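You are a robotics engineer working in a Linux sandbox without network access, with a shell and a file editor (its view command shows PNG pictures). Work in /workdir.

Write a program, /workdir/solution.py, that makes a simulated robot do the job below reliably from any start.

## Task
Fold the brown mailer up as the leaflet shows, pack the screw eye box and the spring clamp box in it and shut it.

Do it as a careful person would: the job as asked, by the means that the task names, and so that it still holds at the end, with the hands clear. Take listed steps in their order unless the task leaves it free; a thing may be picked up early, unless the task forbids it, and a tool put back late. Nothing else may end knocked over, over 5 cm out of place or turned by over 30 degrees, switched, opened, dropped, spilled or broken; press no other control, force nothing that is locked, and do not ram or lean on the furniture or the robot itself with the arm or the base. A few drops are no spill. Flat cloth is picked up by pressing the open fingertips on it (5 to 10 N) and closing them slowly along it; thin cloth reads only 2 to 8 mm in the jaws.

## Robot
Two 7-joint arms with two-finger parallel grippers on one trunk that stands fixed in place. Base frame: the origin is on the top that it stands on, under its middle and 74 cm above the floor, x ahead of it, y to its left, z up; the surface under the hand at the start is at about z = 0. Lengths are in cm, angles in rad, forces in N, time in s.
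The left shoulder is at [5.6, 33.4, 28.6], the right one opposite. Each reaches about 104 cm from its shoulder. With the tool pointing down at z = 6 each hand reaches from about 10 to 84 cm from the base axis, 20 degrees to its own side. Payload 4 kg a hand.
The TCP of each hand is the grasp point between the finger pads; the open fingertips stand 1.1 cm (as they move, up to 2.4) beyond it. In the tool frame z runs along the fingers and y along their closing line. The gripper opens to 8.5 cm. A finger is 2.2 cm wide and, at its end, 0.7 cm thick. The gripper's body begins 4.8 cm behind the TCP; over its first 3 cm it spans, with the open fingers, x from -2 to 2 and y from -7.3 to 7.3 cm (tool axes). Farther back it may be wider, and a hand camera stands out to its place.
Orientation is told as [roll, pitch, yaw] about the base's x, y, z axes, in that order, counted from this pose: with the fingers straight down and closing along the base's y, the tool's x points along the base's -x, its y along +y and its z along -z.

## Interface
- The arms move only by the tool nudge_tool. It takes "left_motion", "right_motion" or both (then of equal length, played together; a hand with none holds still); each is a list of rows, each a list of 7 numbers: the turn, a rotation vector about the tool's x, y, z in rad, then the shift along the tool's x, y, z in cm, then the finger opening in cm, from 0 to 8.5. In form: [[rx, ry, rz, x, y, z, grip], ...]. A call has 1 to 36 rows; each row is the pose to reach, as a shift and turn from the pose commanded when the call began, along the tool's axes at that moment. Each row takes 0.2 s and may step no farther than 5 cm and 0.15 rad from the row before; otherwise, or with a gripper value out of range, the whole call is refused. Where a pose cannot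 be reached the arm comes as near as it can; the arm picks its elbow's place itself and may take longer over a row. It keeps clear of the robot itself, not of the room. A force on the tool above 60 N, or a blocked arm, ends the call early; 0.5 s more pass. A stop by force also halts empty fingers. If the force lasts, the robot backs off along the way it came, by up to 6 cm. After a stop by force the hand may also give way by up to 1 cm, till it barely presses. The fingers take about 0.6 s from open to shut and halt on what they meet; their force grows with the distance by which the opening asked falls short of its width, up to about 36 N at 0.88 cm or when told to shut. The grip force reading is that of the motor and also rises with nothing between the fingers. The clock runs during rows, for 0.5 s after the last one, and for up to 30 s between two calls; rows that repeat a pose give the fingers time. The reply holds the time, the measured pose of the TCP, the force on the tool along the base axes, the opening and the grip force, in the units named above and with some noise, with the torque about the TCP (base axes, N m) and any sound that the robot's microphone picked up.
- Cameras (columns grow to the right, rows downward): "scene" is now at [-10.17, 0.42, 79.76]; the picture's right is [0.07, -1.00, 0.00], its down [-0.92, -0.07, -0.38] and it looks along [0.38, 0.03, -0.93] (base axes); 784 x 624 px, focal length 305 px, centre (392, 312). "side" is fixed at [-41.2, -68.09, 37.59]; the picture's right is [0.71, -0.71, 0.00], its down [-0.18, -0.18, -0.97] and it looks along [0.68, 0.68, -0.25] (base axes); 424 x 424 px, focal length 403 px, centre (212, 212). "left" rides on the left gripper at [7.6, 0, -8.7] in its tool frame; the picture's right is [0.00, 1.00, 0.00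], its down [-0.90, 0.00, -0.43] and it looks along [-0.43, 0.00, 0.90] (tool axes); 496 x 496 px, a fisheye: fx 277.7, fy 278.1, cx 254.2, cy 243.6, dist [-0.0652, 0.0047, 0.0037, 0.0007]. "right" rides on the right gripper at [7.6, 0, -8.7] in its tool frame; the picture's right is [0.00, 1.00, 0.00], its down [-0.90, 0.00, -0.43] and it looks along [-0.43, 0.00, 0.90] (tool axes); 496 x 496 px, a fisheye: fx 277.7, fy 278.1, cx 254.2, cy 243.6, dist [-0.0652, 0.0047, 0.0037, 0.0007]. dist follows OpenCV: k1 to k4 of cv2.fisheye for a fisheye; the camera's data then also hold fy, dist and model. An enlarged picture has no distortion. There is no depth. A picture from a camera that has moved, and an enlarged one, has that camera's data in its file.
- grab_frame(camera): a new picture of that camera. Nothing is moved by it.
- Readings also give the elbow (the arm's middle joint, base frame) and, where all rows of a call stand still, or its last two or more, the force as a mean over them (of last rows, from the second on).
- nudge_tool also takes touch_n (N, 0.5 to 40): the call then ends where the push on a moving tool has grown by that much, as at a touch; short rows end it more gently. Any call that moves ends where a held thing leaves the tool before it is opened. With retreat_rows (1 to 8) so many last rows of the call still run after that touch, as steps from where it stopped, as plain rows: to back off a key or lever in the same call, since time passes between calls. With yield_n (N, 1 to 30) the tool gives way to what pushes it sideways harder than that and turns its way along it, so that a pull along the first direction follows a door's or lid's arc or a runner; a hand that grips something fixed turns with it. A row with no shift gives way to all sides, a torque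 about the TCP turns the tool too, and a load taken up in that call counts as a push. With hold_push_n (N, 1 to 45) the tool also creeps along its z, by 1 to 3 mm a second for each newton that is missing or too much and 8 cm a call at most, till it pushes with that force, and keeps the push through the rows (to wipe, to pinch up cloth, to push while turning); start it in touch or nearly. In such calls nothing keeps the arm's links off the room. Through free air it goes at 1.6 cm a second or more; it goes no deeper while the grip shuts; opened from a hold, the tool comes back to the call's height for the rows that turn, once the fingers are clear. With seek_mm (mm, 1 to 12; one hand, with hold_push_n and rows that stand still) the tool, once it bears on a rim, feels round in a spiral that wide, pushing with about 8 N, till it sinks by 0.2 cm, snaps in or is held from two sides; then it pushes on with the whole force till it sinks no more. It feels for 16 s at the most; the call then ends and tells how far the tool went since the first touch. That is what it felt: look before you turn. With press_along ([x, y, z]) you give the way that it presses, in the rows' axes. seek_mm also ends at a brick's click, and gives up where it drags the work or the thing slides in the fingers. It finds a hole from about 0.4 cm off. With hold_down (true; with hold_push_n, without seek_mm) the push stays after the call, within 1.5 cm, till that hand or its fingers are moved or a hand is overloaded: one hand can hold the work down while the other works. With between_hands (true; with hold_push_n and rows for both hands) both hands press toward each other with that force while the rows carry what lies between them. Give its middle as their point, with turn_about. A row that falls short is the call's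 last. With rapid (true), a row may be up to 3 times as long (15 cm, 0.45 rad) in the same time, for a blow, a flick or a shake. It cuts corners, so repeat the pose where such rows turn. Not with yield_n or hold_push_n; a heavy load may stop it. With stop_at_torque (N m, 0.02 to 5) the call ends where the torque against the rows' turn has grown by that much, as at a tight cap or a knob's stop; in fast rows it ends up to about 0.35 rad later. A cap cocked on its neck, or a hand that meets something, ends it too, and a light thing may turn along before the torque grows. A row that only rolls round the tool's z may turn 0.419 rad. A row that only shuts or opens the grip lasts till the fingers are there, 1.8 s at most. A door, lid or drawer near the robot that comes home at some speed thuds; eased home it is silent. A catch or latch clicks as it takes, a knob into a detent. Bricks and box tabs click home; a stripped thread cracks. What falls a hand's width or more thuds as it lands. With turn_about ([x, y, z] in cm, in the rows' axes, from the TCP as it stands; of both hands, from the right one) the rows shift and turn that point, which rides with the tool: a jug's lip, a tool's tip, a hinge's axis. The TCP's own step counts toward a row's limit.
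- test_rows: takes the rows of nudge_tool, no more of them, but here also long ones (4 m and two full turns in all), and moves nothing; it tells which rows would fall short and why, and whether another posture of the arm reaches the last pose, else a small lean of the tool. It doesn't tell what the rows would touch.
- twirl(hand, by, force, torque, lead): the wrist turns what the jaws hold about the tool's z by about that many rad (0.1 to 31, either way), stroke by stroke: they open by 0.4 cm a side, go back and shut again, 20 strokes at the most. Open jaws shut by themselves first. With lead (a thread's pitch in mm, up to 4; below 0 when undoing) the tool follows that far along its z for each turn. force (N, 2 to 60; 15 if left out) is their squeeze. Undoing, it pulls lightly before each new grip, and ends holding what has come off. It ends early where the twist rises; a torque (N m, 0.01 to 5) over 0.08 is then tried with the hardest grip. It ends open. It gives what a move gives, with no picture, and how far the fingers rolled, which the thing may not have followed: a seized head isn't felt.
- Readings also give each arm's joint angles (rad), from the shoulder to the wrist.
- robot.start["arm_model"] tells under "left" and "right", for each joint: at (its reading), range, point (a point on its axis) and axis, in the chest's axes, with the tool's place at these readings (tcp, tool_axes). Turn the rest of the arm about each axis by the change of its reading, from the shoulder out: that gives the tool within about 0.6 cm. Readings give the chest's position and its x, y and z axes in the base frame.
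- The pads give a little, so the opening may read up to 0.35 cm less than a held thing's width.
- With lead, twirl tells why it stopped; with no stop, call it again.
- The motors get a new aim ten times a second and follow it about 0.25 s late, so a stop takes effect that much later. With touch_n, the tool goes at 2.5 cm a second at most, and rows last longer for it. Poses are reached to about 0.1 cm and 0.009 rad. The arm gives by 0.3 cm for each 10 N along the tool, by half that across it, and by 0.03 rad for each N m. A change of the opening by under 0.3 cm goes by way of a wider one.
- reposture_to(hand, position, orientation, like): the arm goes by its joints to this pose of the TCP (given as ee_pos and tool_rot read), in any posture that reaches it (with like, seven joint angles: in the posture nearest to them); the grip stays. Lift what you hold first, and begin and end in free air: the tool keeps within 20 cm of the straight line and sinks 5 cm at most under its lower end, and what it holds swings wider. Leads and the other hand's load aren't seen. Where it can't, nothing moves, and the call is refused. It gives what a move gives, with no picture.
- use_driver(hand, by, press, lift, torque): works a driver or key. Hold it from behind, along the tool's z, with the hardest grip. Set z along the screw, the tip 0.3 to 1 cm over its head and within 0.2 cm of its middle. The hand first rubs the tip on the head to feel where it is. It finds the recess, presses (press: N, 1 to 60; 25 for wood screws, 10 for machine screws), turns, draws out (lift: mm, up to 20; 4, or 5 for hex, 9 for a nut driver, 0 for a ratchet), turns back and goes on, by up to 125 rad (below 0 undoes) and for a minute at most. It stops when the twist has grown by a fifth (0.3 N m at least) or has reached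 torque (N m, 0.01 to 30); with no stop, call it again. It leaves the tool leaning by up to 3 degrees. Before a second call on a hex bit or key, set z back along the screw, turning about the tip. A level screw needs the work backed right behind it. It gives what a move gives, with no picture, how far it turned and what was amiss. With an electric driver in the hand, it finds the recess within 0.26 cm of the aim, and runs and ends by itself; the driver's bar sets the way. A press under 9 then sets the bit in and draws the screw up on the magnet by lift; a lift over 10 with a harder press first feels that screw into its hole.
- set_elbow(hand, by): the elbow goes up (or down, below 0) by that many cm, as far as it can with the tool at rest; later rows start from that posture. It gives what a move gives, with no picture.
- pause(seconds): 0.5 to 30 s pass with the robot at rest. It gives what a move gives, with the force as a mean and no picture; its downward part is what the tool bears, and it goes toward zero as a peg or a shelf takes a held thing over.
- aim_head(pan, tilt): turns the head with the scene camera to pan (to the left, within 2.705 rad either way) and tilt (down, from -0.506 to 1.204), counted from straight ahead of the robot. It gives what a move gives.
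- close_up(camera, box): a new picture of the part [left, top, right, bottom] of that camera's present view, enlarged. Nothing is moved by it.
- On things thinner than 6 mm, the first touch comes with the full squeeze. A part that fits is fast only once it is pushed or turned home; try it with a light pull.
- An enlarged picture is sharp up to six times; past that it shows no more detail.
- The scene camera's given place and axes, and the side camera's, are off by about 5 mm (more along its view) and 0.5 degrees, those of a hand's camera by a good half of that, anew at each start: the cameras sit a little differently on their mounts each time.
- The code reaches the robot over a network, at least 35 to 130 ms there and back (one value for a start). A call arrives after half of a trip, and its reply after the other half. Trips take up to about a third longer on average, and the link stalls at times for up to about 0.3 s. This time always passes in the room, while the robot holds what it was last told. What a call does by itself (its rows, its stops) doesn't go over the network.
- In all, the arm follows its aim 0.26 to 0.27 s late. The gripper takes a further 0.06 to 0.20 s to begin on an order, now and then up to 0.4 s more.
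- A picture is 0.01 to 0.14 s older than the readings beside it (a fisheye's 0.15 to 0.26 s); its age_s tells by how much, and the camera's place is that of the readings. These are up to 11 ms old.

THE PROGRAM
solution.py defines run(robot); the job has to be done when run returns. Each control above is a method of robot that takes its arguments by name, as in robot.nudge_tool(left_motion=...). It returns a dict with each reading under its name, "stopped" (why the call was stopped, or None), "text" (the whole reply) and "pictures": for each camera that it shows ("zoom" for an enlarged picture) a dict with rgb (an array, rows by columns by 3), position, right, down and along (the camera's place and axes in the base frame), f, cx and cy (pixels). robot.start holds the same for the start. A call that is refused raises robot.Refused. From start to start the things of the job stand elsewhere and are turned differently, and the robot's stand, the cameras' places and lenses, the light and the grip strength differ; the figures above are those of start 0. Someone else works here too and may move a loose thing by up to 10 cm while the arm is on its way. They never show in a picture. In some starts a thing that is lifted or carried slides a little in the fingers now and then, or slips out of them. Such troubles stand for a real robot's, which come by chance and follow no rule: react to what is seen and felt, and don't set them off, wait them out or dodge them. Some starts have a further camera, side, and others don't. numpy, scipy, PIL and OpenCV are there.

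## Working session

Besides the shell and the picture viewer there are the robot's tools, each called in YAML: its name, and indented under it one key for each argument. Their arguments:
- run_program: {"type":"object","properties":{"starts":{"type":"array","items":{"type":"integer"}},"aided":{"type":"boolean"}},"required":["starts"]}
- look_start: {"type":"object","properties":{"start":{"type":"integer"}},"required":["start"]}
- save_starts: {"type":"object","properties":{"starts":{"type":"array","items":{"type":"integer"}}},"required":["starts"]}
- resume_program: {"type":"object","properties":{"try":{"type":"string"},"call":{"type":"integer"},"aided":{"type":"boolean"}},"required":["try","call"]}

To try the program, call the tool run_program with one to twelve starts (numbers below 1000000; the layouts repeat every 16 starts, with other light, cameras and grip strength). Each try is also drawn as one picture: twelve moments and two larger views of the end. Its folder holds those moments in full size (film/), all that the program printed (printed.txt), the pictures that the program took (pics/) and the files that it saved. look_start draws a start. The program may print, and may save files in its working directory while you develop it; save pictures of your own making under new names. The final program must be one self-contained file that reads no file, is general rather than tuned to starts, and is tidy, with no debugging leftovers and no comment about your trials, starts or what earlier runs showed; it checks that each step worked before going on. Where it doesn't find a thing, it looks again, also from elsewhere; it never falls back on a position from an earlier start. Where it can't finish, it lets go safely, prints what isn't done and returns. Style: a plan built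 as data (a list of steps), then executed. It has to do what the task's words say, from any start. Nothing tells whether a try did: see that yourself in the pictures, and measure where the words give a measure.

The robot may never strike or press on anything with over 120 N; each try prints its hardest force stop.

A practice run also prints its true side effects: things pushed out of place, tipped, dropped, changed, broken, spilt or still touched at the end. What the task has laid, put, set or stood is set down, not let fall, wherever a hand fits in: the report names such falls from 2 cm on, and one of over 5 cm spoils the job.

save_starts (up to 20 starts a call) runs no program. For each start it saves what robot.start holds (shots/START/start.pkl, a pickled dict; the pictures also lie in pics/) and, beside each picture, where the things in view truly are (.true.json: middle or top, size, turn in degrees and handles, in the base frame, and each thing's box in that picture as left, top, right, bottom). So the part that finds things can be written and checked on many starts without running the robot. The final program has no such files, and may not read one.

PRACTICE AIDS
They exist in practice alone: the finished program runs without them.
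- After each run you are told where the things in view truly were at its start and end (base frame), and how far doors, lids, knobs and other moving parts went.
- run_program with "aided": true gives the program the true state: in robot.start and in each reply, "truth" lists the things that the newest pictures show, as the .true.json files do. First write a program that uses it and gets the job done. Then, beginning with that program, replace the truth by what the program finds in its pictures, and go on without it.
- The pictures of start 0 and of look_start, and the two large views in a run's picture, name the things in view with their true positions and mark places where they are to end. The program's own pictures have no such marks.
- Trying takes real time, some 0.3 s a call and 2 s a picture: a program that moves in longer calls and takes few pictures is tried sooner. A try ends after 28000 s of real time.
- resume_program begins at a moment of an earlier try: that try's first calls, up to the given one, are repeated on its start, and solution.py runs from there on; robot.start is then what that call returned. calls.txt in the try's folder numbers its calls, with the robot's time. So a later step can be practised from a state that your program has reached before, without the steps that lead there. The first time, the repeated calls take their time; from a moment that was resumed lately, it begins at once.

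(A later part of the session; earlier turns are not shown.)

run_program:
  starts: [74,73,67,69,68,70,77,79,64,76]
  aided: true

```text
start 74: the program ran to its end; ended at 739 s after 434 calls; force stops 0; side effects: none; picture: runs/069_start74/film.png
truly, at the start (base frame, cm): brown mailer middle [33.5, 41.2, 0.2], turned 99.0 degrees; screw eye box middle [55.4, 52.7, 1.0], turned -155.0 degrees; brown mailer inside top [33.1, 41.1, 0.3], turned 99.0 degrees; spring clamp box middle [20.1, 15.7, 0.9], turned -155.0 degrees; brown mailer right front ear middle [39.6, 53.7, 0.2], turned to -0.0 degrees (shut 90.0, open 0.0); brown mailer right inner wall middle [30.5, 59.2, 0.2], turned to 0.0 degrees (shut 90.0, open 0.0); brown mailer right wall top middle [31.0, 56.2, 0.2], turned to 0.0 degrees (shut 90.0, open 0.0); leaflet middle [52.5, 10.1, 13.3], turned -143.0 degrees; brown mailer right outer wall middle [31.5, 53.1, 0.2], turned to -0.0 degrees (shut 90.0, open 0.0); brown mailer front wall middle [41.5, 42.5, 0.2], turned to 0.0 degrees (shut 90.0, open 0.0); brown mailer right back ear middle [23.8, 51.1, 0.2], turned to 0.0 degrees (shut 90.0, open 0.0); brown mailer back wall middle [25.5, 39.9, 0.2], turned to -0.0 degrees (shut 90.0, open 0.0); brown mailer left inner wall middle [36.5, 23.2, 0.2], turned to 0.0 degrees (shut 90.0, open 0.0); brown mailer left front ear middle [43.3, 31.3, 0.2], turned to -0.0 degrees (shut 90.0, open 0.0); brown mailer right lid wing middle [15.8, 48.6, 0.2], turned to 0.0 degrees (shut 90.0, open 0.0); brown mailer left wall top middle [36.0, 26.2, 0.2], turned to 0.0 degrees (shut 90.0, open 0.0)
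truly, at the end (base frame, cm): brown mailer middle [33.6, 29.5, 0.2], turned 81.0 degrees; screw eye box middle [32.7, 26.4, 1.3], turned -13.0 degrees; brown mailer inside top [33.2, 29.5, 0.3], turned 81.0 degrees; spring clamp box middle [34.4, 32.5, 1.2], turned 170.0 degrees; brown mailer left wall top middle [32.1, 20.6, 5.7], turned to 82.7 degrees (shut 90.0, open 0.0); brown mailer right wall top middle [35.0, 38.4, 5.7], turned to 82.3 degrees (shut 90.0, open 0.0); brown mailer left lid wing middle [32.2, 21.3, 3.4], turned to 88.8 degrees (shut 90.0, open 0.0); brown mailer left front ear middle [35.2, 20.1, 2.8], turned to 89.5 degrees (shut 90.0, open 0.0); brown mailer left outer wall middle [32.1, 20.2, 2.9], turned to 89.5 degrees (shut 90.0, open 0.0); brown mailer left inner wall middle [32.2, 20.9, 3.0], turned to 96.5 degrees (shut 90.0, open 0.0); brown mailer right front ear middle [38.1, 37.9, 2.8], turned to 89.5 degrees (shut 90.0, open 0.0); brown mailer left back ear middle [29.2, 21.0, 2.7], turned to 89.5 degrees (shut 90.0, open 0.0); brown mailer lid middle [33.5, 29.5, 5.4], turned to 91.1 degrees (shut 90.0, open 0.0); brown mailer right lid wing middle [34.9, 37.6, 3.4], turned to 88.8 degrees (shut 90.0, open 0.0); brown mailer right inner wall middle [35.0, 38.0, 3.0], turned to 96.9 degrees (shut 90.0, open 0.0); brown mailer right outer wall middle [35.1, 38.7, 2.9], turned to 89.5 degrees (shut 90.0, open 0.0)
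truly, parts that move: brown mailer right front ear turns from 90 (shut) to 0 (open) degrees: -0 at the start, -31.3 to 156.2 on the way, 89.5 at the end; brown mailer right inner wall turns from 90 (shut) to 0 (open) degrees: 0 at the start, 0 to 104.7 on the way, 96.9 at the end; brown mailer right wall top turns from 90 (shut) to 0 (open) degrees: 0 at the start, 0 to 82.5 on the way, 82.3 at the end; brown mailer right outer wall turns from 90 (shut) to 0 (open) degrees: -0 at the start, -0 to 90.4 on the way, 89.5 at the end; brown mailer front wall turns from 90 (shut) to 0 (open) degrees: 0 at the start, 0 to 150 on the way, 89 at the end; brown mailer right back ear turns from 90 (shut) to 0 (open) degrees: 0 at the start, -59.3 to 155.1 on the way, 89.5 at the end; brown mailer back wall turns from 90 (shut) to 0 (open) degrees: -0 at the start, -0 to 156.8 on the way, 91.4 at the end; brown mailer left inner wall turns from 90 (shut) to 0 (open) degrees: 0 at the start, 0 to 103.3 on the way, 96.5 at the end
The mailer is packed and shut.

start 73: the program ran to its end; ended at 766 s after 435 calls; force stops 0; side effects: none; picture: runs/069_start73/film.png
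truly, at the start (base frame, cm): brown mailer middle [16.8, -9.3, 0.2], turned 104.0 degrees; screw eye box middle [25.4, -35.2, 1.0], turned 150.0 degrees; brown mailer inside top [16.4, -9.4, 0.3], turned 104.0 degrees; spring clamp box middle [13.0, 23.8, 0.9], turned 67.0 degrees; brown mailer front wall middle [24.7, -7.3, 0.2], turned to 0.0 degrees (shut 90.0, open 0.0); brown mailer left front ear middle [27.3, -18.3, 0.2], turned to -0.0 degrees (shut 90.0, open 0.0)
truly, at the end (base frame, cm): brown mailer middle [24.6, 5.0, 0.2], turned 99.0 degrees; screw eye box middle [24.9, 1.6, 1.3], turned -173.0 degrees; brown mailer inside top [24.2, 4.9, 0.3], turned 99.0 degrees; spring clamp box middle [24.1, 8.1, 1.2], turned -172.0 degrees; brown mailer left wall top middle [26.0, -3.9, 5.7], turned to 81.0 degrees (shut 90.0, open 0.0); brown mailer left lid wing middle [25.8, -3.1, 3.4], turned to 88.8 degrees (shut 90.0, open 0.0); brown mailer left inner wall middle [25.9, -3.5, 3.1], turned to 98.2 degrees (shut 90.0, open 0.0); brown mailer left outer wall middle [26.0, -4.2, 2.9], turned to 89.6 degrees (shut 90.0, open 0.0); brown mailer left back ear middle [23.0, -4.4, 2.7], turned to 89.5 degrees (shut 90.0, open 0.0); brown mailer left front ear middle [29.0, -3.4, 2.8], turned to 89.5 degrees (shut 90.0, open 0.0); brown mailer lid middle [24.6, 5.0, 5.4], turned to 91.1 degrees (shut 90.0, open 0.0); brown mailer right wall top middle [23.2, 13.9, 5.7], turned to 84.1 degrees (shut 90.0, open 0.0); brown mailer back wall middle [19.3, 4.2, 2.9], turned to 91.4 degrees (shut 90.0, open 0.0); brown mailer right front ear middle [26.3, 14.4, 2.8], turned to 89.5 degrees (shut 90.0, open 0.0); brown mailer front wall middle [30.0, 5.8, 2.9],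 turned to 89.0 degrees (shut 90.0, open 0.0); brown mailer tuck flap middle [29.7, 5.8, 2.8], turned to 88.4 degrees (shut 90.0, open 0.0)
truly, parts that move: brown mailer front wall turns from 90 (shut) to 0 (open) degrees: 0 at the start, 0 to 149.5 on the way, 89 at the end; brown mailer left front ear turns from 90 (shut) to 0 (open) degrees: -0 at the start, -29.8 to 159.7 on the way, 89.5 at the end; brown mailer left inner wall turns from 90 (shut) to 0 (open) degrees: 0 at the start, 0 to 110.1 on the way, 98.2 at the end; brown mailer left wall top turns from 90 (shut) to 0 (open) degrees: 0 at the start, 0 to 81.8 on the way, 81 at the end; brown mailer left outer wall turns from 90 (shut) to 0 (open) degrees: -0 at the start, -0 to 90.4 on the way, 89.6 at the end; brown mailer left back ear turns from 90 (shut) to 0 (open) degrees: 0 at the start, -71.1 to 155.6 on the way, 89.5 at the end; brown mailer left lid wing turns from 90 (shut) to 0 (open) degrees: 0 at the start, -0.3 to 90.9 on the way, 88.8 at the end; brown mailer back wall turns from 90 (shut) to 0 (open) degrees: -0 at the start, -0 to 160.3 on the way, 91.4 at the end
The mailer is packed and shut.

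start 67: the program ran to its end; ended at 754 s after 481 calls; force stops 0; side effects: none; picture: runs/069_start67/film.png
truly, at the start (base frame, cm): brown mailer middle [27.8, 42.7, 0.2], turned -123.0 degrees; screw eye box middle [60.3, 56.1, 1.0], turned 28.0 degrees; brown mailer inside top [28.2, 42.5, 0.3], turned -123.0 degrees; spring clamp box middle [12.6, 10.2, 0.9], turned 116.0 degrees; brown mailer left back ear middle [40.8, 47.8, 0.2], turned to 0.0 degrees (shut 90.0, open 0.0); brown mailer left lid wing middle [47.0, 42.3, 0.2], turned to 0.0 degrees (shut 90.0, open 0.0); brown mailer left inner wall middle [37.9, 57.9, 0.2], turned to 0.0 degrees (shut 90.0, open 0.0); brown mailer left wall top middle [36.2, 55.4, 0.2], turned to 0.0 degrees (shut 90.0, open 0.0); brown mailer left outer wall middle [34.5, 52.8, 0.2], turned to -0.0 degrees (shut 90.0, open 0.0); brown mailer back wall middle [34.6, 38.2, 0.2], turned to -0.0 degrees (shut 90.0, open 0.0); brown mailer lid middle [41.3, 33.8, 0.2], turned to -0.0 degrees (shut 90.0, open 0.0); brown mailer left front ear middle [27.4, 56.6, 0.2], turned to -0.0 degrees (shut 90.0, open 0.0); brown mailer right lid wing middle [35.7, 25.3, 0.2], turned to 0.0 degrees (shut 90.0, open 0.0); brown mailer tuck flap middle [47.6, 29.6, 0.2], turned to -0.0 degrees (shut 90.0, open 0.0); leaflet middle [63.2, 21.3, 13.3], turned -126.0 degrees; brown mailer right back ear middle [28.2, 28.8, 0.2], turned to 0.0 degrees (shut 90.0, open 0.0)
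truly, at the end (base frame, cm): brown mailer middle [29.9, 29.0, 0.2], turned 87.0 degrees; screw eye box middle [30.1, 26.2, 1.3], turned -4.0 degrees; brown mailer inside top [29.5, 29.0, 0.3], turned 87.0 degrees; spring clamp box middle [30.8, 32.5, 1.2], turned -2.0 degrees; brown mailer left wall top middle [29.4, 20.0, 5.7], turned to 83.4 degrees (shut 90.0, open 0.0); brown mailer left lid wing middle [29.8, 20.7, 4.5], turned to 88.5 degrees (shut 90.0, open 0.0); brown mailer lid middle [29.8, 29.0, 6.4], turned to 80.2 degrees (shut 90.0, open 0.0); brown mailer left inner wall middle [29.4, 20.3, 3.0], turned to 95.8 degrees (shut 90.0, open 0.0); brown mailer left outer wall middle [29.4, 19.6, 2.9], turned to 89.5 degrees (shut 90.0, open 0.0); brown mailer left front ear middle [32.5, 19.8, 2.8], turned to 89.5 degrees (shut 90.0, open 0.0); brown mailer left back ear middle [26.4, 20.1, 2.7], turned to 89.5 degrees (shut 90.0, open 0.0); brown mailer right wall top middle [30.4, 38.0, 5.7], turned to 84.1 degrees (shut 90.0, open 0.0); brown mailer tuck flap middle [35.0, 28.7, 4.8], turned to 98.2 degrees (shut 90.0, open 0.0); brown mailer right lid wing middle [30.6, 37.2, 4.5], turned to 88.5 degrees (shut 90.0, open 0.0); brown mailer right front ear middle [33.4, 37.8, 2.8], turned to 89.5 degrees (shut 90.0, open 0.0); brown mailer right outer wall middle [30.4, 38.3, 2.9], turned to 89.5 degrees (shut 90.0, open 0.0)
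truly, parts that move: brown mailer left back ear turns from 90 (shut) to 0 (open) degrees: 0 at the start, -66.6 to 156.6 on the way, 89.5 at the end; brown mailer left lid wing turns from 90 (shut) to 0 (open) degrees: 0 at the start, 0 to 90.3 on the way, 88.5 at the end; brown mailer left inner wall turns from 90 (shut) to 0 (open) degrees: 0 at the start, 0 to 102.3 on the way, 95.8 at the end; brown mailer left wall top turns from 90 (shut) to 0 (open) degrees: 0 at the start, -0.3 to 84.9 on the way, 83.4 at the end; brown mailer left outer wall turns from 90 (shut) to 0 (open) degrees: -0 at the start, -0 to 90.5 on the way, 89.5 at the end; brown mailer back wall turns from 90 (shut) to 0 (open) degrees: -0 at the start, -0.1 to 158.9 on the way, 91.4 at the end; brown mailer lid turns from 90 (shut) to 0 (open) degrees: -0 at the start, -3 to 81.3 on the way, 80.2 at the end; brown mailer left front ear turns from 90 (shut) to 0 (open) degrees: -0 at the start, -33.4 to 161.5 on the way, 89.5 at the end
A setback: the spring clamp box is not between the fingers.
The mailer is packed and shut.

start 69: the program ran to its end; ended at 784 s after 463 calls; force stops 0; side effects: none; picture: runs/069_start69/film.png
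truly, at the start (base frame, cm): brown mailer middle [29.5, 42.6, 0.2], turned 101.0 degrees; screw eye box middle [56.9, 56.9, 1.0], turned 150.0 degrees; brown mailer inside top [29.1, 42.6, 0.3], turned 101.0 degrees; spring clamp box middle [20.2, 17.1, 0.9], turned 122.0 degrees; leaflet middle [58.9, 12.9, 13.3], turned -136.0 degrees; brown mailer front wall middle [37.4, 44.2, 0.2], turned to 0.0 degrees (shut 90.0, open 0.0); brown mailer right front ear middle [35.1, 55.3, 0.2], turned to -0.0 degrees (shut 90.0, open 0.0); brown mailer left inner wall middle [33.0, 24.8, 0.2], turned to 0.0 degrees (shut 90.0, open 0.0); brown mailer left front ear middle [39.6, 33.1, 0.2], turned to -0.0 degrees (shut 90.0, open 0.0); brown mailer left wall top middle [32.4, 27.8, 0.2], turned to 0.0 degrees (shut 90.0, open 0.0); brown mailer right outer wall middle [27.1, 54.5, 0.2], turned to -0.0 degrees (shut 90.0, open 0.0); brown mailer right wall top middle [26.5, 57.5, 0.2], turned to 0.0 degrees (shut 90.0, open 0.0); brown mailer right inner wall middle [25.9, 60.5, 0.2], turned to 0.0 degrees (shut 90.0, open 0.0); brown mailer left outer wall middle [31.8, 30.8, 0.2], turned to -0.0 degrees (shut 90.0, open 0.0); brown mailer left back ear middle [23.8, 30.0, 0.2], turned to 0.0 degrees (shut 90.0, open 0.0); brown mailer back wall middle [21.5, 41.1, 0.2], turned to -0.0 degrees (shut 90.0, open 0.0)
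truly, at the end (base frame, cm): brown mailer middle [31.0, 29.9, 0.2], turned 99.0 degrees; screw eye box middle [31.3, 26.2, 1.3], turned -180.0 degrees; brown mailer inside top [30.6, 29.9, 0.3], turned 99.0 degrees; spring clamp box middle [30.8, 32.8, 1.2], turned -173.0 degrees; brown mailer left wall top middle [32.4, 21.0, 5.7], turned to 81.0 degrees (shut 90.0, open 0.0); brown mailer left lid wing middle [32.2, 21.8, 3.4], turned to 88.8 degrees (shut 90.0, open 0.0); brown mailer left inner wall middle [32.3, 21.4, 3.1], turned to 98.2 degrees (shut 90.0, open 0.0); brown mailer left outer wall middle [32.4, 20.7, 2.9], turned to 89.6 degrees (shut 90.0, open 0.0); brown mailer left back ear middle [29.5, 20.6, 2.7], turned to 89.5 degrees (shut 90.0, open 0.0); brown mailer left front ear middle [35.4, 21.5, 2.8], turned to 89.5 degrees (shut 90.0, open 0.0); brown mailer lid middle [31.0, 29.9, 5.4], turned to 91.1 degrees (shut 90.0, open 0.0); brown mailer right wall top middle [29.7, 38.9, 5.7], turned to 82.6 degrees (shut 90.0, open 0.0); brown mailer back wall middle [25.8, 29.1, 2.9], turned to 91.4 degrees (shut 90.0, open 0.0); brown mailer right front ear middle [32.7, 39.3, 2.8], turned to 89.5 degrees (shut 90.0, open 0.0); brown mailer front wall middle [36.4, 30.8, 2.9], turned to 89.0 degrees (shut 90.0, open 0.0); brown mailer tuck flap middle [36.1, 30.7, 2.8], turned to 88.4 degrees (shut 90.0, open 0.0)
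truly, parts that move: brown mailer front wall turns from 90 (shut) to 0 (open) degrees: 0 at the start, 0 to 149.8 on the way, 89 at the end; brown mailer right front ear turns from 90 (shut) to 0 (open) degrees: -0 at the start, -30.5 to 156.4 on the way, 89.5 at the end; brown mailer left inner wall turns from 90 (shut) to 0 (open) degrees: 0 at the start, 0 to 108.8 on the way, 98.2 at the end; brown mailer left front ear turns from 90 (shut) to 0 (open) degrees: -0 at the start, -30.5 to 159.3 on the way, 89.5 at the end; brown mailer left wall top turns from 90 (shut) to 0 (open) degrees: 0 at the start, -0.2 to 94 on the way, 81 at the end; brown mailer right outer wall turns from 90 (shut) to 0 (open) degrees: -0 at the start, -0 to 90.4 on the way, 89.5 at the end; brown mailer right wall top turns from 90 (shut) to 0 (open) degrees: 0 at the start, 0 to 84.4 on the way, 82.6 at the end; brown mailer right inner wall turns from 90 (shut) to 0 (open) degrees: 0 at the start, 0 to 103 on the way, 96.6 at the end
A setback: an arm stopped short (stopped in row 3 (right hand): the arm was blocked; the commanded pose is now the measured one).
A setback: a hand found nothing to press on.
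A setback: a hand found nothing to press on.
The mailer is packed and shut.

start 68: the program ran to its end; ended at 861 s after 518 calls; force stops 0; side effects: none; picture: runs/069_start68/film.png
truly, at the start (base frame, cm): brown mailer middle [10.4, 14.2, 0.2], turned -93.0 degrees; screw eye box middle [21.9, 37.4, 1.0], turned -122.0 degrees; brown mailer inside top [10.8, 14.2, 0.3], turned -93.0 degrees; spring clamp box middle [24.9, -23.0, 0.9], turned -160.0 degrees; leaflet middle [45.1, -1.4, 13.3], turned -100.0 degrees; brown mailer right lid wing middle [26.0, 3.1, 0.2], turned to 0.0 degrees (shut 90.0, open 0.0); brown mailer tuck flap middle [34.1, 12.9, 0.2], turned to -0.0 degrees (shut 90.0, open 0.0); brown mailer lid middle [26.5, 13.3, 0.2], turned to -0.0 degrees (shut 90.0, open 0.0); brown mailer right back ear middle [17.8, 2.4, 0.2], turned to 0.0 degrees (shut 90.0, open 0.0); brown mailer back wall middle [18.5, 13.7, 0.2], turned to -0.0 degrees (shut 90.0, open 0.0); brown mailer left lid wing middle [27.2, 23.5, 0.2], turned to 0.0 degrees (shut 90.0, open 0.0); brown mailer right outer wall middle [9.7, 2.1, 0.2], turned to -0.0 degrees (shut 90.0, open 0.0); brown mailer right wall top middle [9.5, -1.0, 0.2], turned to 0.0 degrees (shut 90.0, open 0.0); brown mailer right inner wall middle [9.4, -4.0, 0.2], turned to 0.0 degrees (shut 90.0, open 0.0); brown mailer left back ear middle [19.0, 25.1, 0.2], turned to 0.0 degrees (shut 90.0, open 0.0); brown mailer left inner wall middle [11.4, 32.4, 0.2], turned to 0.0 degrees (shut 90.0, open 0.0)
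truly, at the end (base frame, cm): brown mailer middle [20.1, 4.3, 0.2], turned 92.0 degrees; screw eye box middle [20.3, 0.4, 1.3], turned -179.0 degrees; brown mailer inside top [19.7, 4.2, 0.3], turned 92.0 degrees; spring clamp box middle [20.2, 7.3, 1.2], turned 0.0 degrees; brown mailer left wall top middle [20.5, -4.8, 5.7], turned to 81.5 degrees (shut 90.0, open 0.0); brown mailer left lid wing middle [20.4, -4.0, 3.4], turned to 88.8 degrees (shut 90.0, open 0.0); brown mailer left inner wall middle [20.4, -4.4, 3.1], turned to 97.7 degrees (shut 90.0, open 0.0); brown mailer left outer wall middle [20.5, -5.1, 2.9], turned to 89.5 degrees (shut 90.0, open 0.0); brown mailer lid middle [20.1, 4.3, 5.4], turned to 91.1 degrees (shut 90.0, open 0.0); brown mailer left back ear middle [17.5, -4.9, 2.7], turned to 89.5 degrees (shut 90.0, open 0.0); brown mailer left front ear middle [23.5, -4.6, 2.8], turned to 89.5 degrees (shut 90.0, open 0.0); brown mailer back wall middle [14.8, 4.1, 2.9], turned to 91.4 degrees (shut 90.0, open 0.0); brown mailer right wall top middle [19.8, 13.3, 5.7], turned to 82.3 degrees (shut 90.0, open 0.0); brown mailer front wall middle [25.6, 4.5, 2.9], turned to 89.0 degrees (shut 90.0, open 0.0); brown mailer tuck flap middle [25.3, 4.4, 2.8], turned to 88.4 degrees (shut 90.0, open 0.0); brown mailer right lid wing middle [19.8, 12.5, 3.4], turned to 88.8 degrees (shut 90.0, open 0.0)
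truly, parts that move: brown mailer right lid wing turns from 90 (shut) to 0 (open) degrees: 0 at the start, 0 to 90 on the way, 88.8 at the end; brown mailer tuck flap turns from 90 (shut) to 0 (open) degrees: -0 at the start, -3.7 to 110 on the way, 88.4 at the end; brown mailer lid turns from 90 (shut) to 0 (open) degrees: -0 at the start, -2.4 to 91.2 on the way, 91.1 at the end; brown mailer right back ear turns from 90 (shut) to 0 (open) degrees: 0 at the start, -68.9 to 158.3 on the way, 89.5 at the end; brown mailer back wall turns from 90 (shut) to 0 (open) degrees: -0 at the start, -0 to 159.6 on the way, 91.4 at the end; brown mailer left lid wing turns from 90 (shut) to 0 (open) degrees: 0 at the start, -0.5 to 90.4 on the way, 88.8 at the end; brown mailer right outer wall turns from 90 (shut) to 0 (open) degrees: -0 at the start, -0 to 90.4 on the way, 89.5 at the end; brown mailer right wall top turns from 90 (shut) to 0 (open) degrees: 0 at the start, -0.2 to 97.9 on the way, 82.3 at the end
The mailer is packed and shut.

start 70: the program ran to its end; ended at 625 s after 392 calls; force stops 0; side effects: none; picture: runs/069_start70/film.png
truly, at the start (base frame, cm): brown mailer middle [18.6, -8.3, 0.2], turned 125.0 degrees; screw eye box middle [22.0, -36.3, 1.0], turned 154.0 degrees; brown mailer inside top [18.3, -8.5, 0.3], turned 125.0 degrees; spring clamp box middle [15.4, 28.3, 0.9], turned -100.0 degrees; brown mailer front wall middle [25.3, -3.6, 0.2], turned to 0.0 degrees (shut 90.0, open 0.0); brown mailer left front ear middle [31.7, -13.0, 0.2], turned to -0.0 degrees (shut 90.0, open 0.0); brown mailer right front ear middle [18.6, 5.6, 0.2], turned to -0.0 degrees (shut 90.0, open 0.0); brown mailer left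 outer wall middle [25.6, -18.2, 0.2], turned to -0.0 degrees (shut 90.0, open 0.0); brown mailer left wall top middle [27.4, -20.7, 0.2], turned to 0.0 degrees (shut 90.0, open 0.0); brown mailer right outer wall middle [11.6, 1.6, 0.2], turned to -0.0 degrees (shut 90.0, open 0.0); brown mailer left inner wall middle [29.1, -23.2, 0.2], turned to 0.0 degrees (shut 90.0, open 0.0); brown mailer right wall top middle [9.9, 4.1, 0.2], turned to 0.0 degrees (shut 90.0, open 0.0); brown mailer back wall middle [12.0, -13.0, 0.2], turned to -0.0 degrees (shut 90.0, open 0.0); brown mailer right inner wall middle [8.1, 6.6, 0.2], turned to 0.0 degrees (shut 90.0, open 0.0); brown mailer left back ear middle [18.6, -22.2, 0.2], turned to 0.0 degrees (shut 90.0, open 0.0); brown mailer right back ear middle [5.5, -3.7, 0.2], turned to 0.0 degrees (shut 90.0, open 0.0)
truly, at the end (base frame, cm): brown mailer middle [24.4, -4.5, 0.2], turned 81.0 degrees; screw eye box middle [23.8, -8.5, 1.3], turned 163.0 degrees; brown mailer inside top [24.0, -4.5, 0.3], turned 81.0 degrees; spring clamp box middle [25.0, -2.0, 1.2], turned 169.0 degrees; brown mailer right wall top middle [25.8, 4.4, 5.7], turned to 80.3 degrees (shut 90.0, open 0.0); brown mailer left wall top middle [23.0, -13.5, 5.7], turned to 80.6 degrees (shut 90.0, open 0.0); brown mailer right lid wing middle [25.7, 3.6, 3.4], turned to 88.9 degrees (shut 90.0, open 0.0); brown mailer right outer wall middle [25.9, 4.7, 2.9], turned to 89.6 degrees (shut 90.0, open 0.0); brown mailer right inner wall middle [25.8, 4.0, 3.1], turned to 98.8 degrees (shut 90.0, open 0.0); brown mailer left front ear middle [26.0, -13.9, 2.8], turned to 89.5 degrees (shut 90.0, open 0.0); brown mailer right front ear middle [28.9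, 3.9, 2.8], turned to 89.5 degrees (shut 90.0, open 0.0); brown mailer left lid wing middle [23.1, -12.7, 3.4], turned to 88.9 degrees (shut 90.0, open 0.0); brown mailer lid middle [24.4, -4.5, 5.4], turned to 91.1 degrees (shut 90.0, open 0.0); brown mailer left inner wall middle [23.0, -13.1, 3.1], turned to 98.6 degrees (shut 90.0, open 0.0); brown mailer left outer wall middle [22.9, -13.8, 2.9], turned to 89.6 degrees (shut 90.0, open 0.0); brown mailer front wall middle [29.8, -5.4, 2.9], turned to 89.0 degrees (shut 90.0, open 0.0)
truly, parts that move: brown mailer front wall turns from 90 (shut) to 0 (open) degrees: 0 at the start, 0 to 150.9 on the way, 89 at the end; brown mailer left front ear turns from 90 (shut) to 0 (open) degrees: -0 at the start, -34.3 to 153.2 on the way, 89.5 at the end; brown mailer right front ear turns from 90 (shut) to 0 (open) degrees: -0 at the start, -34.3 to 162.5 on the way, 89.5 at the end; brown mailer left outer wall turns from 90 (shut) to 0 (open) degrees: -0 at the start, -0 to 90.4 on the way, 89.6 at the end; brown mailer left wall top turns from 90 (shut) to 0 (open) degrees: 0 at the start, 0 to 81.5 on the way, 80.6 at the end; brown mailer right outer wall turns from 90 (shut) to 0 (open) degrees: -0 at the start, -0 to 90.4 on the way, 89.6 at the end; brown mailer left inner wall turns from 90 (shut) to 0 (open) degrees: 0 at the start, 0 to 103.4 on the way, 98.6 at the end; brown mailer right wall top turns from 90 (shut) to 0 (open) degrees: 0 at the start, -0.2 to 80.3 on the way, 80.3 at the end
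The mailer is packed and shut.

start 77: the program ran to its end; ended at 618 s after 370 calls; force stops 0; side effects: none; picture: runs/069_start77/film.png
truly, at the start (base frame, cm): brown mailer middle [22.2, -9.1, 0.2], turned 70.0 degrees; screw eye box middle [22.8, -44.3, 1.0], turned -162.0 degrees; brown mailer inside top [21.8, -9.0, 0.3], turned 70.0 degrees; spring clamp box middle [9.5, 19.3, 0.9], turned 79.0 degrees; brown mailer right front ear middle [33.7, -1.3, 0.2], turned to -0.0 degrees (shut 90.0, open 0.0); brown mailer front wall middle [29.8, -11.9, 0.2], turned to 0.0 degrees (shut 90.0, open 0.0); brown mailer right outer wall middle [26.4, 2.2, 0.2], turned to -0.0 degrees (shut 90.0, open 0.0); brown mailer right wall top middle [27.5, 5.1, 0.2], turned to 0.0 degrees (shut 90.0, open 0.0); brown mailer right inner wall middle [28.5, 8.0, 0.2], turned to 0.0 degrees (shut 90.0, open 0.0); brown mailer left front ear middle [25.7, -22.5, 0.2], turned to -0.0 degrees (shut 90.0, open 0.0); brown mailer right back ear middle [18.6, 4.3, 0.2], turned to 0.0 degrees (shut 90.0, open 0.0); brown mailer back wall middle [14.5, -6.3, 0.2], turned to -0.0 degrees (shut 90.0, open 0.0); brown mailer left outer wall middle [18.0, -20.4, 0.2], turned to -0.0 degrees (shut 90.0, open 0.0); brown mailer left wall top middle [16.9, -23.3, 0.2], turned to 0.0 degrees (shut 90.0, open 0.0); brown mailer left back ear middle [10.7, -16.9, 0.2], turned to 0.0 degrees (shut 90.0, open 0.0); brown mailer right lid wing middle [10.5, 6.1, 0.2], turned to 0.0 degrees (shut 90.0, open 0.0)
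truly, at the end (base frame, cm): brown mailer middle [25.9, -3.2, 0.2], turned 85.0 degrees; screw eye box middle [25.8, -6.3, 1.3], turned 175.0 degrees; brown mailer inside top [25.5, -3.1, 0.3], turned 85.0 degrees; spring clamp box middle [26.1, 0.0, 1.2], turned -6.0 degrees; brown mailer right wall top middle [26.6, 5.8, 5.7], turned to 82.6 degrees (shut 90.0, open 0.0); brown mailer left wall top middle [25.1, -12.1, 5.7], turned to 83.0 degrees (shut 90.0, open 0.0); brown mailer right lid wing middle [26.5, 5.1, 3.4], turned to 88.8 degrees (shut 90.0, open 0.0); brown mailer right outer wall middle [26.7, 6.2, 2.9], turned to 89.5 degrees (shut 90.0, open 0.0); brown mailer right inner wall middle [26.6, 5.5, 3.0], turned to 96.6 degrees (shut 90.0, open 0.0); brown mailer right back ear middle [23.7, 6.1, 2.7], turned to 89.5 degrees (shut 90.0, open 0.0); brown mailer left front ear middle [28.2, -12.4, 2.8], turned to 89.5 degrees (shut 90.0, open 0.0); brown mailer left lid wing middle [25.2, -11.4, 3.4], turned to 88.8 degrees (shut 90.0, open 0.0); brown mailer right front ear middle [29.7, 5.6, 2.8], turned to 89.5 degrees (shut 90.0, open 0.0); brown mailer left outer wall middle [25.1, -12.5, 2.9], turned to 89.5 degrees (shut 90.0, open 0.0); brown mailer left inner wall middle [25.2, -11.8, 3.0], turned to 96.2 degrees (shut 90.0, open 0.0); brown mailer lid middle [25.9, -3.1, 5.4], turned to 91.1 degrees (shut 90.0, open 0.0)
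truly, parts that move: brown mailer right front ear turns from 90 (shut) to 0 (open) degrees: -0 at the start, -31.5 to 163.1 on the way, 89.5 at the end; brown mailer front wall turns from 90 (shut) to 0 (open) degrees: 0 at the start, 0 to 150.1 on the way, 89 at the end; brown mailer right outer wall turns from 90 (shut) to 0 (open) degrees: -0 at the start, -0.3 to 90.5 on the way, 89.5 at the end; brown mailer right wall top turns from 90 (shut) to 0 (open) degrees: 0 at the start, -0.2 to 86.6 on the way, 82.6 at the end; brown mailer right inner wall turns from 90 (shut) to 0 (open) degrees: 0 at the start, 0 to 102.4 on the way, 96.6 at the end; brown mailer left front ear turns from 90 (shut) to 0 (open) degrees: -0 at the start, -31.5 to 161 on the way, 89.5 at the end; brown mailer right back ear turns from 90 (shut) to 0 (open) degrees: 0 at the start, -63 to 157.9 on the way, 89.5 at the end; brown mailer back wall turns from 90 (shut) to 0 (open) degrees: -0 at the start, -0 to 157.9 on the way, 91.4 at the end
The mailer is packed and shut.

start 79: the program ran to its end; ended at 761 s after 445 calls; force stops 0; side effects: none; picture: runs/069_start79/film.png
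truly, at the start (base frame, cm): brown mailer middle [19.5, 4.0, 0.2], turned 46.0 degrees; screw eye box middle [19.4, 37.4, 1.0], turned 152.0 degrees; brown mailer inside top [19.2, 4.3, 0.3], turned 46.0 degrees; spring clamp box middle [18.6, -34.1, 0.9], turned 35.0 degrees; leaflet middle [45.3, -4.7, 13.3], turned -95.0 degrees; brown mailer right front ear middle [33.2, 6.5, 0.2], turned to -0.0 degrees (shut 90.0, open 0.0); brown mailer front wall middle [25.3, -1.7, 0.2], turned to 0.0 degrees (shut 90.0, open 0.0); brown mailer left front ear middle [17.3, -9.7, 0.2], turned to -0.0 degrees (shut 90.0, open 0.0); brown mailer right outer wall middle [28.0, 12.7, 0.2], turned to -0.0 degrees (shut 90.0, open 0.0); brown mailer right inner wall middle [32.3, 17.0, 0.2], turned to 0.0 degrees (shut 90.0, open 0.0); brown mailer right wall top middle [30.2, 14.9, 0.2], turned to 0.0 degrees (shut 90.0, open 0.0); brown mailer left outer wall middle [11.1, -4.6, 0.2], turned to -0.0 degrees (shut 90.0, open 0.0); brown mailer right back ear middle [21.7, 17.7, 0.2], turned to 0.0 degrees (shut 90.0, open 0.0)
truly, at the end (base frame, cm): brown mailer middle [19.0, 0.1, 0.2], turned 91.0 degrees; screw eye box middle [19.0, -3.2, 1.3], turned 179.0 degrees; brown mailer inside top [18.6, 0.1, 0.3], turned 91.0 degrees; spring clamp box middle [19.5, 3.3, 1.2], turned 1.0 degrees; brown mailer left wall top middle [19.2, -9.0, 5.7], turned to 86.1 degrees (shut 90.0, open 0.0); brown mailer left lid wing middle [19.2, -8.2, 3.4], turned to 88.8 degrees (shut 90.0, open 0.0); brown mailer left outer wall middle [19.2, -9.3, 2.9], turned to 89.5 degrees (shut 90.0, open 0.0); brown mailer left inner wall middle [19.2, -8.6, 3.0], turned to 93.1 degrees (shut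 90.0, open 0.0); brown mailer lid middle [19.0, 0.1, 5.4], turned to 91.1 degrees (shut 90.0, open 0.0); brown mailer left back ear middle [16.3, -9.0, 2.7], turned to 89.5 degrees (shut 90.0, open 0.0); brown mailer left front ear middle [22.3, -8.9, 2.8], turned to 89.5 degrees (shut 90.0, open 0.0); brown mailer back wall middle [13.7, -0.1, 2.9], turned to 91.4 degrees (shut 90.0, open 0.0); brown mailer right wall top middle [18.8, 9.1, 5.7], turned to 82.1 degrees (shut 90.0, open 0.0); brown mailer front wall middle [24.5, 0.2, 2.9], turned to 89.0 degrees (shut 90.0, open 0.0); brown mailer tuck flap middle [24.1, 0.2, 2.8], turned to 88.4 degrees (shut 90.0, open 0.0); brown mailer right front ear middle [21.9, 9.2, 2.8], turned to 89.5 degrees (shut 90.0, open 0.0)
truly, parts that move: brown mailer right front ear turns from 90 (shut) to 0 (open) degrees: -0 at the start, -34.3 to 159.3 on the way, 89.5 at the end; brown mailer front wall turns from 90 (shut) to 0 (open) degrees: 0 at the start, 0 to 150.9 on the way, 89 at the end; brown mailer left front ear turns from 90 (shut) to 0 (open) degrees: -0 at the start, -34.3 to 160.5 on the way, 89.5 at the end; brown mailer right outer wall turns from 90 (shut) to 0 (open) degrees: -0 at the start, -0 to 90.4 on the way, 89.5 at the end; brown mailer right inner wall turns from 90 (shut) to 0 (open) degrees: 0 at the start, 0 to 109.3 on the way, 97.1 at the end; brown mailer right wall top turns from 90 (shut) to 0 (open) degrees: 0 at the start, 0 to 98 on the way, 82.1 at the end; brown mailer left outer wall turns from 90 (shut) to 0 (open) degrees: -0 at the start, -0 to 90.5 on the way, 89.5 at the end; brown mailer right back ear turns from 90 (shut) to 0 (open) degrees: 0 at the start, -64 to 153.3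 on the way, 89.5 at the end
The mailer is packed and shut.

start 64: the program ran to its end; ended at 896 s after 524 calls; force stops 0; side effects: none; picture: runs/069_start64/film.png
truly, at the start (base frame, cm): brown mailer middle [13.2, 4.9, 0.2], turned -89.0 degrees; screw eye box middle [29.3, 31.7, 1.0], turned 101.0 degrees; brown mailer inside top [13.6, 4.9, 0.3], turned -89.0 degrees; spring clamp box middle [29.6, -36.1, 0.9], turned -131.0 degrees; leaflet middle [51.7, 7.4, 13.3], turned -88.0 degrees; brown mailer left lid wing middle [29.3, 15.3, 0.2], turned to 0.0 degrees (shut 90.0, open 0.0); brown mailer tuck flap middle [36.9, 5.2, 0.2], turned to -0.0 degrees (shut 90.0, open 0.0); brown mailer right lid wing middle [29.6, -5.1, 0.2], turned to 0.0 degrees (shut 90.0, open 0.0); brown mailer lid middle [29.3, 5.1, 0.2], turned to -0.0 degrees (shut 90.0, open 0.0); brown mailer left back ear middle [21.0, 16.4, 0.2], turned to 0.0 degrees (shut 90.0, open 0.0); brown mailer right back ear middle [21.4, -6.3, 0.2], turned to 0.0 degrees (shut 90.0, open 0.0); brown mailer back wall middle [21.3, 5.0, 0.2], turned to -0.0 degrees (shut 90.0, open 0.0); brown mailer left inner wall middle [12.9, 23.1, 0.2], turned to 0.0 degrees (shut 90.0, open 0.0); brown mailer left wall top middle [13.0, 20.1, 0.2], turned to 0.0 degrees (shut 90.0, open 0.0); brown mailer right inner wall middle [13.5, -13.3, 0.2], turned to 0.0 degrees (shut 90.0, open 0.0); brown mailer right wall top middle [13.4, -10.3, 0.2], turned to 0.0 degrees (shut 90.0, open 0.0)
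truly, at the end (base frame, cm): brown mailer middle [24.1, -6.4, 0.2], turned 85.0 degrees; screw eye box middle [23.6, -10.3, 1.3], turned 170.0 degrees; brown mailer inside top [23.7, -6.3, 0.3], turned 85.0 degrees; spring clamp box middle [24.5, -3.6, 1.2], turned 175.0 degrees; brown mailer right wall top middle [25.0, 2.6, 5.7], turned to 82.3 degrees (shut 90.0, open 0.0); brown mailer left wall top middle [23.2, -15.3, 5.7], turned to 81.8 degrees (shut 90.0, open 0.0); brown mailer right lid wing middle [24.9, 1.8, 3.4], turned to 88.8 degrees (shut 90.0, open 0.0); brown mailer right back ear middle [22.0, 2.9, 2.7], turned to 89.5 degrees (shut 90.0, open 0.0); brown mailer right outer wall middle [25.0, 2.9, 2.9], turned to 89.5 degrees (shut 90.0, open 0.0); brown mailer right inner wall middle [24.9, 2.2, 3.0], turned to 96.9 degrees (shut 90.0, open 0.0); brown mailer left front ear middle [26.3, -15.6, 2.8], turned to 89.5 degrees (shut 90.0, open 0.0); brown mailer right front ear middle [28.0, 2.3, 2.8], turned to 89.5 degrees (shut 90.0, open 0.0); brown mailer left lid wing middle [23.3, -14.6, 3.4], turned to 88.8 degrees (shut 90.0, open 0.0); brown mailer lid middle [24.1, -6.4, 5.4], turned to 91.2 degrees (shut 90.0, open 0.0); brown mailer left inner wall middle [23.3, -15.0, 3.1], turned to 97.3 degrees (shut 90.0, open 0.0); brown mailer left outer wall middle [23.2, -15.7, 2.9], turned to 89.5 degrees (shut 90.0, open 0.0)
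truly, parts that move: brown mailer left lid wing turns from 90 (shut) to 0 (open) degrees: 0 at the start, 0 to 90.3 on the way, 88.8 at the end; brown mailer tuck flap turns from 90 (shut) to 0 (open) degrees: -0 at the start, -0.2 to 112.7 on the way, 88.4 at the end; brown mailer right lid wing turns from 90 (shut) to 0 (open) degrees: 0 at the start, -0.1 to 89.8 on the way, 88.8 at the end; brown mailer lid turns from 90 (shut) to 0 (open) degrees: -0 at the start, -2.9 to 91.2 on the way, 91.2 at the end; brown mailer left back ear turns from 90 (shut) to 0 (open) degrees: 0 at the start, -68.8 to 154.1 on the way, 89.5 at the end; brown mailer right back ear turns from 90 (shut) to 0 (open) degrees: 0 at the start, -68.8 to 158.6 on the way, 89.5 at the end; brown mailer back wall turns from 90 (shut) to 0 (open) degrees: -0 at the start, -0.1 to 159.5 on the way, 91.4 at the end; brown mailer left inner wall turns from 90 (shut) to 0 (open) degrees: 0 at the start, 0 to 100.3 on the way, 97.3 at the end
A setback: an arm stopped short (out of reach).
A setback: an arm stopped short (out of reach).
A setback: an arm stopped short (out of reach).
A setback: an arm stopped short (out of reach).
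A setback: an arm stopped short (out of reach).
The mailer is packed and shut.

start 76: the program ran to its end; ended at 723 s after 421 calls; force stops 0; side effects: none; picture: runs/069_start76/film.png
truly, at the start (base frame, cm): brown mailer middle [21.4, 1.7, 0.2], turned 92.0 degrees; screw eye box middle [17.0, 37.5, 1.0], turned 147.0 degrees; brown mailer inside top [21.0, 1.7, 0.3], turned 92.0 degrees; spring clamp box middle [28.3, -35.4, 0.9], turned 3.0 degrees; leaflet middle [49.4, 1.3, 13.3], turned -96.0 degrees; brown mailer left front ear middle [29.9, -9.3, 0.2], turned to -0.0 degrees (shut 90.0, open 0.0); brown mailer front wall middle [29.5, 2.1, 0.2], turned to 0.0 degrees (shut 90.0, open 0.0); brown mailer left wall top middle [22.0, -13.5, 0.2], turned to 0.0 degrees (shut 90.0, open 0.0); brown mailer left inner wall middle [22.2, -16.5, 0.2], turned to 0.0 degrees (shut 90.0, open 0.0); brown mailer left outer wall middle [21.9, -10.4, 0.2], turned to -0.0 degrees (shut 90.0, open 0.0); brown mailer right front ear middle [28.9, 13.4, 0.2], turned to -0.0 degrees (shut 90.0, open 0.0); brown mailer right wall top middle [20.8, 16.9, 0.2], turned to 0.0 degrees (shut 90.0, open 0.0); brown mailer right outer wall middle [20.9, 13.8, 0.2], turned to -0.0 degrees (shut 90.0, open 0.0); brown mailer right inner wall middle [20.6, 19.9, 0.2], turned to 0.0 degrees (shut 90.0, open 0.0); brown mailer left back ear middle [13.9, -10.0, 0.2], turned to 0.0 degrees (shut 90.0, open 0.0); brown mailer back wall middle [13.2, 1.4, 0.2], turned to -0.0 degrees (shut 90.0, open 0.0)
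truly, at the end (base frame, cm): brown mailer middle [23.6, 3.6, 0.2], turned 97.0 degrees; screw eye box middle [23.8, -0.3, 1.3], turned -173.0 degrees; brown mailer inside top [23.2, 3.5, 0.3], turned 97.0 degrees; spring clamp box middle [23.3, 6.3, 1.2], turned 5.0 degrees; brown mailer left wall top middle [24.7, -5.4, 5.7], turned to 82.0 degrees (shut 90.0, open 0.0); brown mailer left lid wing middle [24.6, -4.6, 3.4], turned to 88.8 degrees (shut 90.0, open 0.0); brown mailer left inner wall middle [24.7, -5.0, 3.0], turned to 97.2 degrees (shut 90.0, open 0.0); brown mailer left outer wall middle [24.7, -5.7, 2.9], turned to 89.5 degrees (shut 90.0, open 0.0); brown mailer lid middle [23.6, 3.6, 5.4], turned to 91.1 degrees (shut 90.0, open 0.0); brown mailer left back ear middle [21.7, -5.7, 2.7], turned to 89.5 degrees (shut 90.0, open 0.0); brown mailer left front ear middle [27.8, -5.0, 2.8], turned to 89.5 degrees (shut 90.0, open 0.0); brown mailer right wall top middle [22.5, 12.5, 5.7], turned to 82.7 degrees (shut 90.0, open 0.0); brown mailer back wall middle [18.3, 2.9, 2.9], turned to 91.4 degrees (shut 90.0, open 0.0); brown mailer front wall middle [29.0, 4.2, 2.9], turned to 89.0 degrees (shut 90.0, open 0.0); brown mailer tuck flap middle [28.7, 4.2, 2.8], turned to 88.4 degrees (shut 90.0, open 0.0); brown mailer right front ear middle [25.6, 12.9, 2.8], turned to 89.5 degrees (shut 90.0, open 0.0)
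truly, parts that move: brown mailer left front ear turns from 90 (shut) to 0 (open) degrees: -0 at the start, -29.7 to 157.3 on the way, 89.5 at the end; brown mailer front wall turns from 90 (shut) to 0 (open) degrees: 0 at the start, 0 to 149.6 on the way, 89 at the end; brown mailer left wall top turns from 90 (shut) to 0 (open) degrees: 0 at the start, 0 to 82 on the way, 82 at the end; brown mailer left inner wall turns from 90 (shut) to 0 (open) degrees: 0 at the start, 0 to 106 on the way, 97.2 at the end; brown mailer left outer wall turns from 90 (shut) to 0 (open) degrees: -0 at the start, -0 to 90.4 on the way, 89.5 at the end; brown mailer right front ear turns from 90 (shut) to 0 (open) degrees: -0 at the start, -29.7 to 164.5 on the way, 89.5 at the end; brown mailer right wall top turns from 90 (shut) to 0 (open) degrees: 0 at the start, -0.2 to 82.7 on the way, 82.7 at the end; brown mailer right outer wall turns from 90 (shut) to 0 (open) degrees: -0 at the start, -0.3 to 90.5 on the way, 89.5 at the end
The mailer is packed and shut.
```

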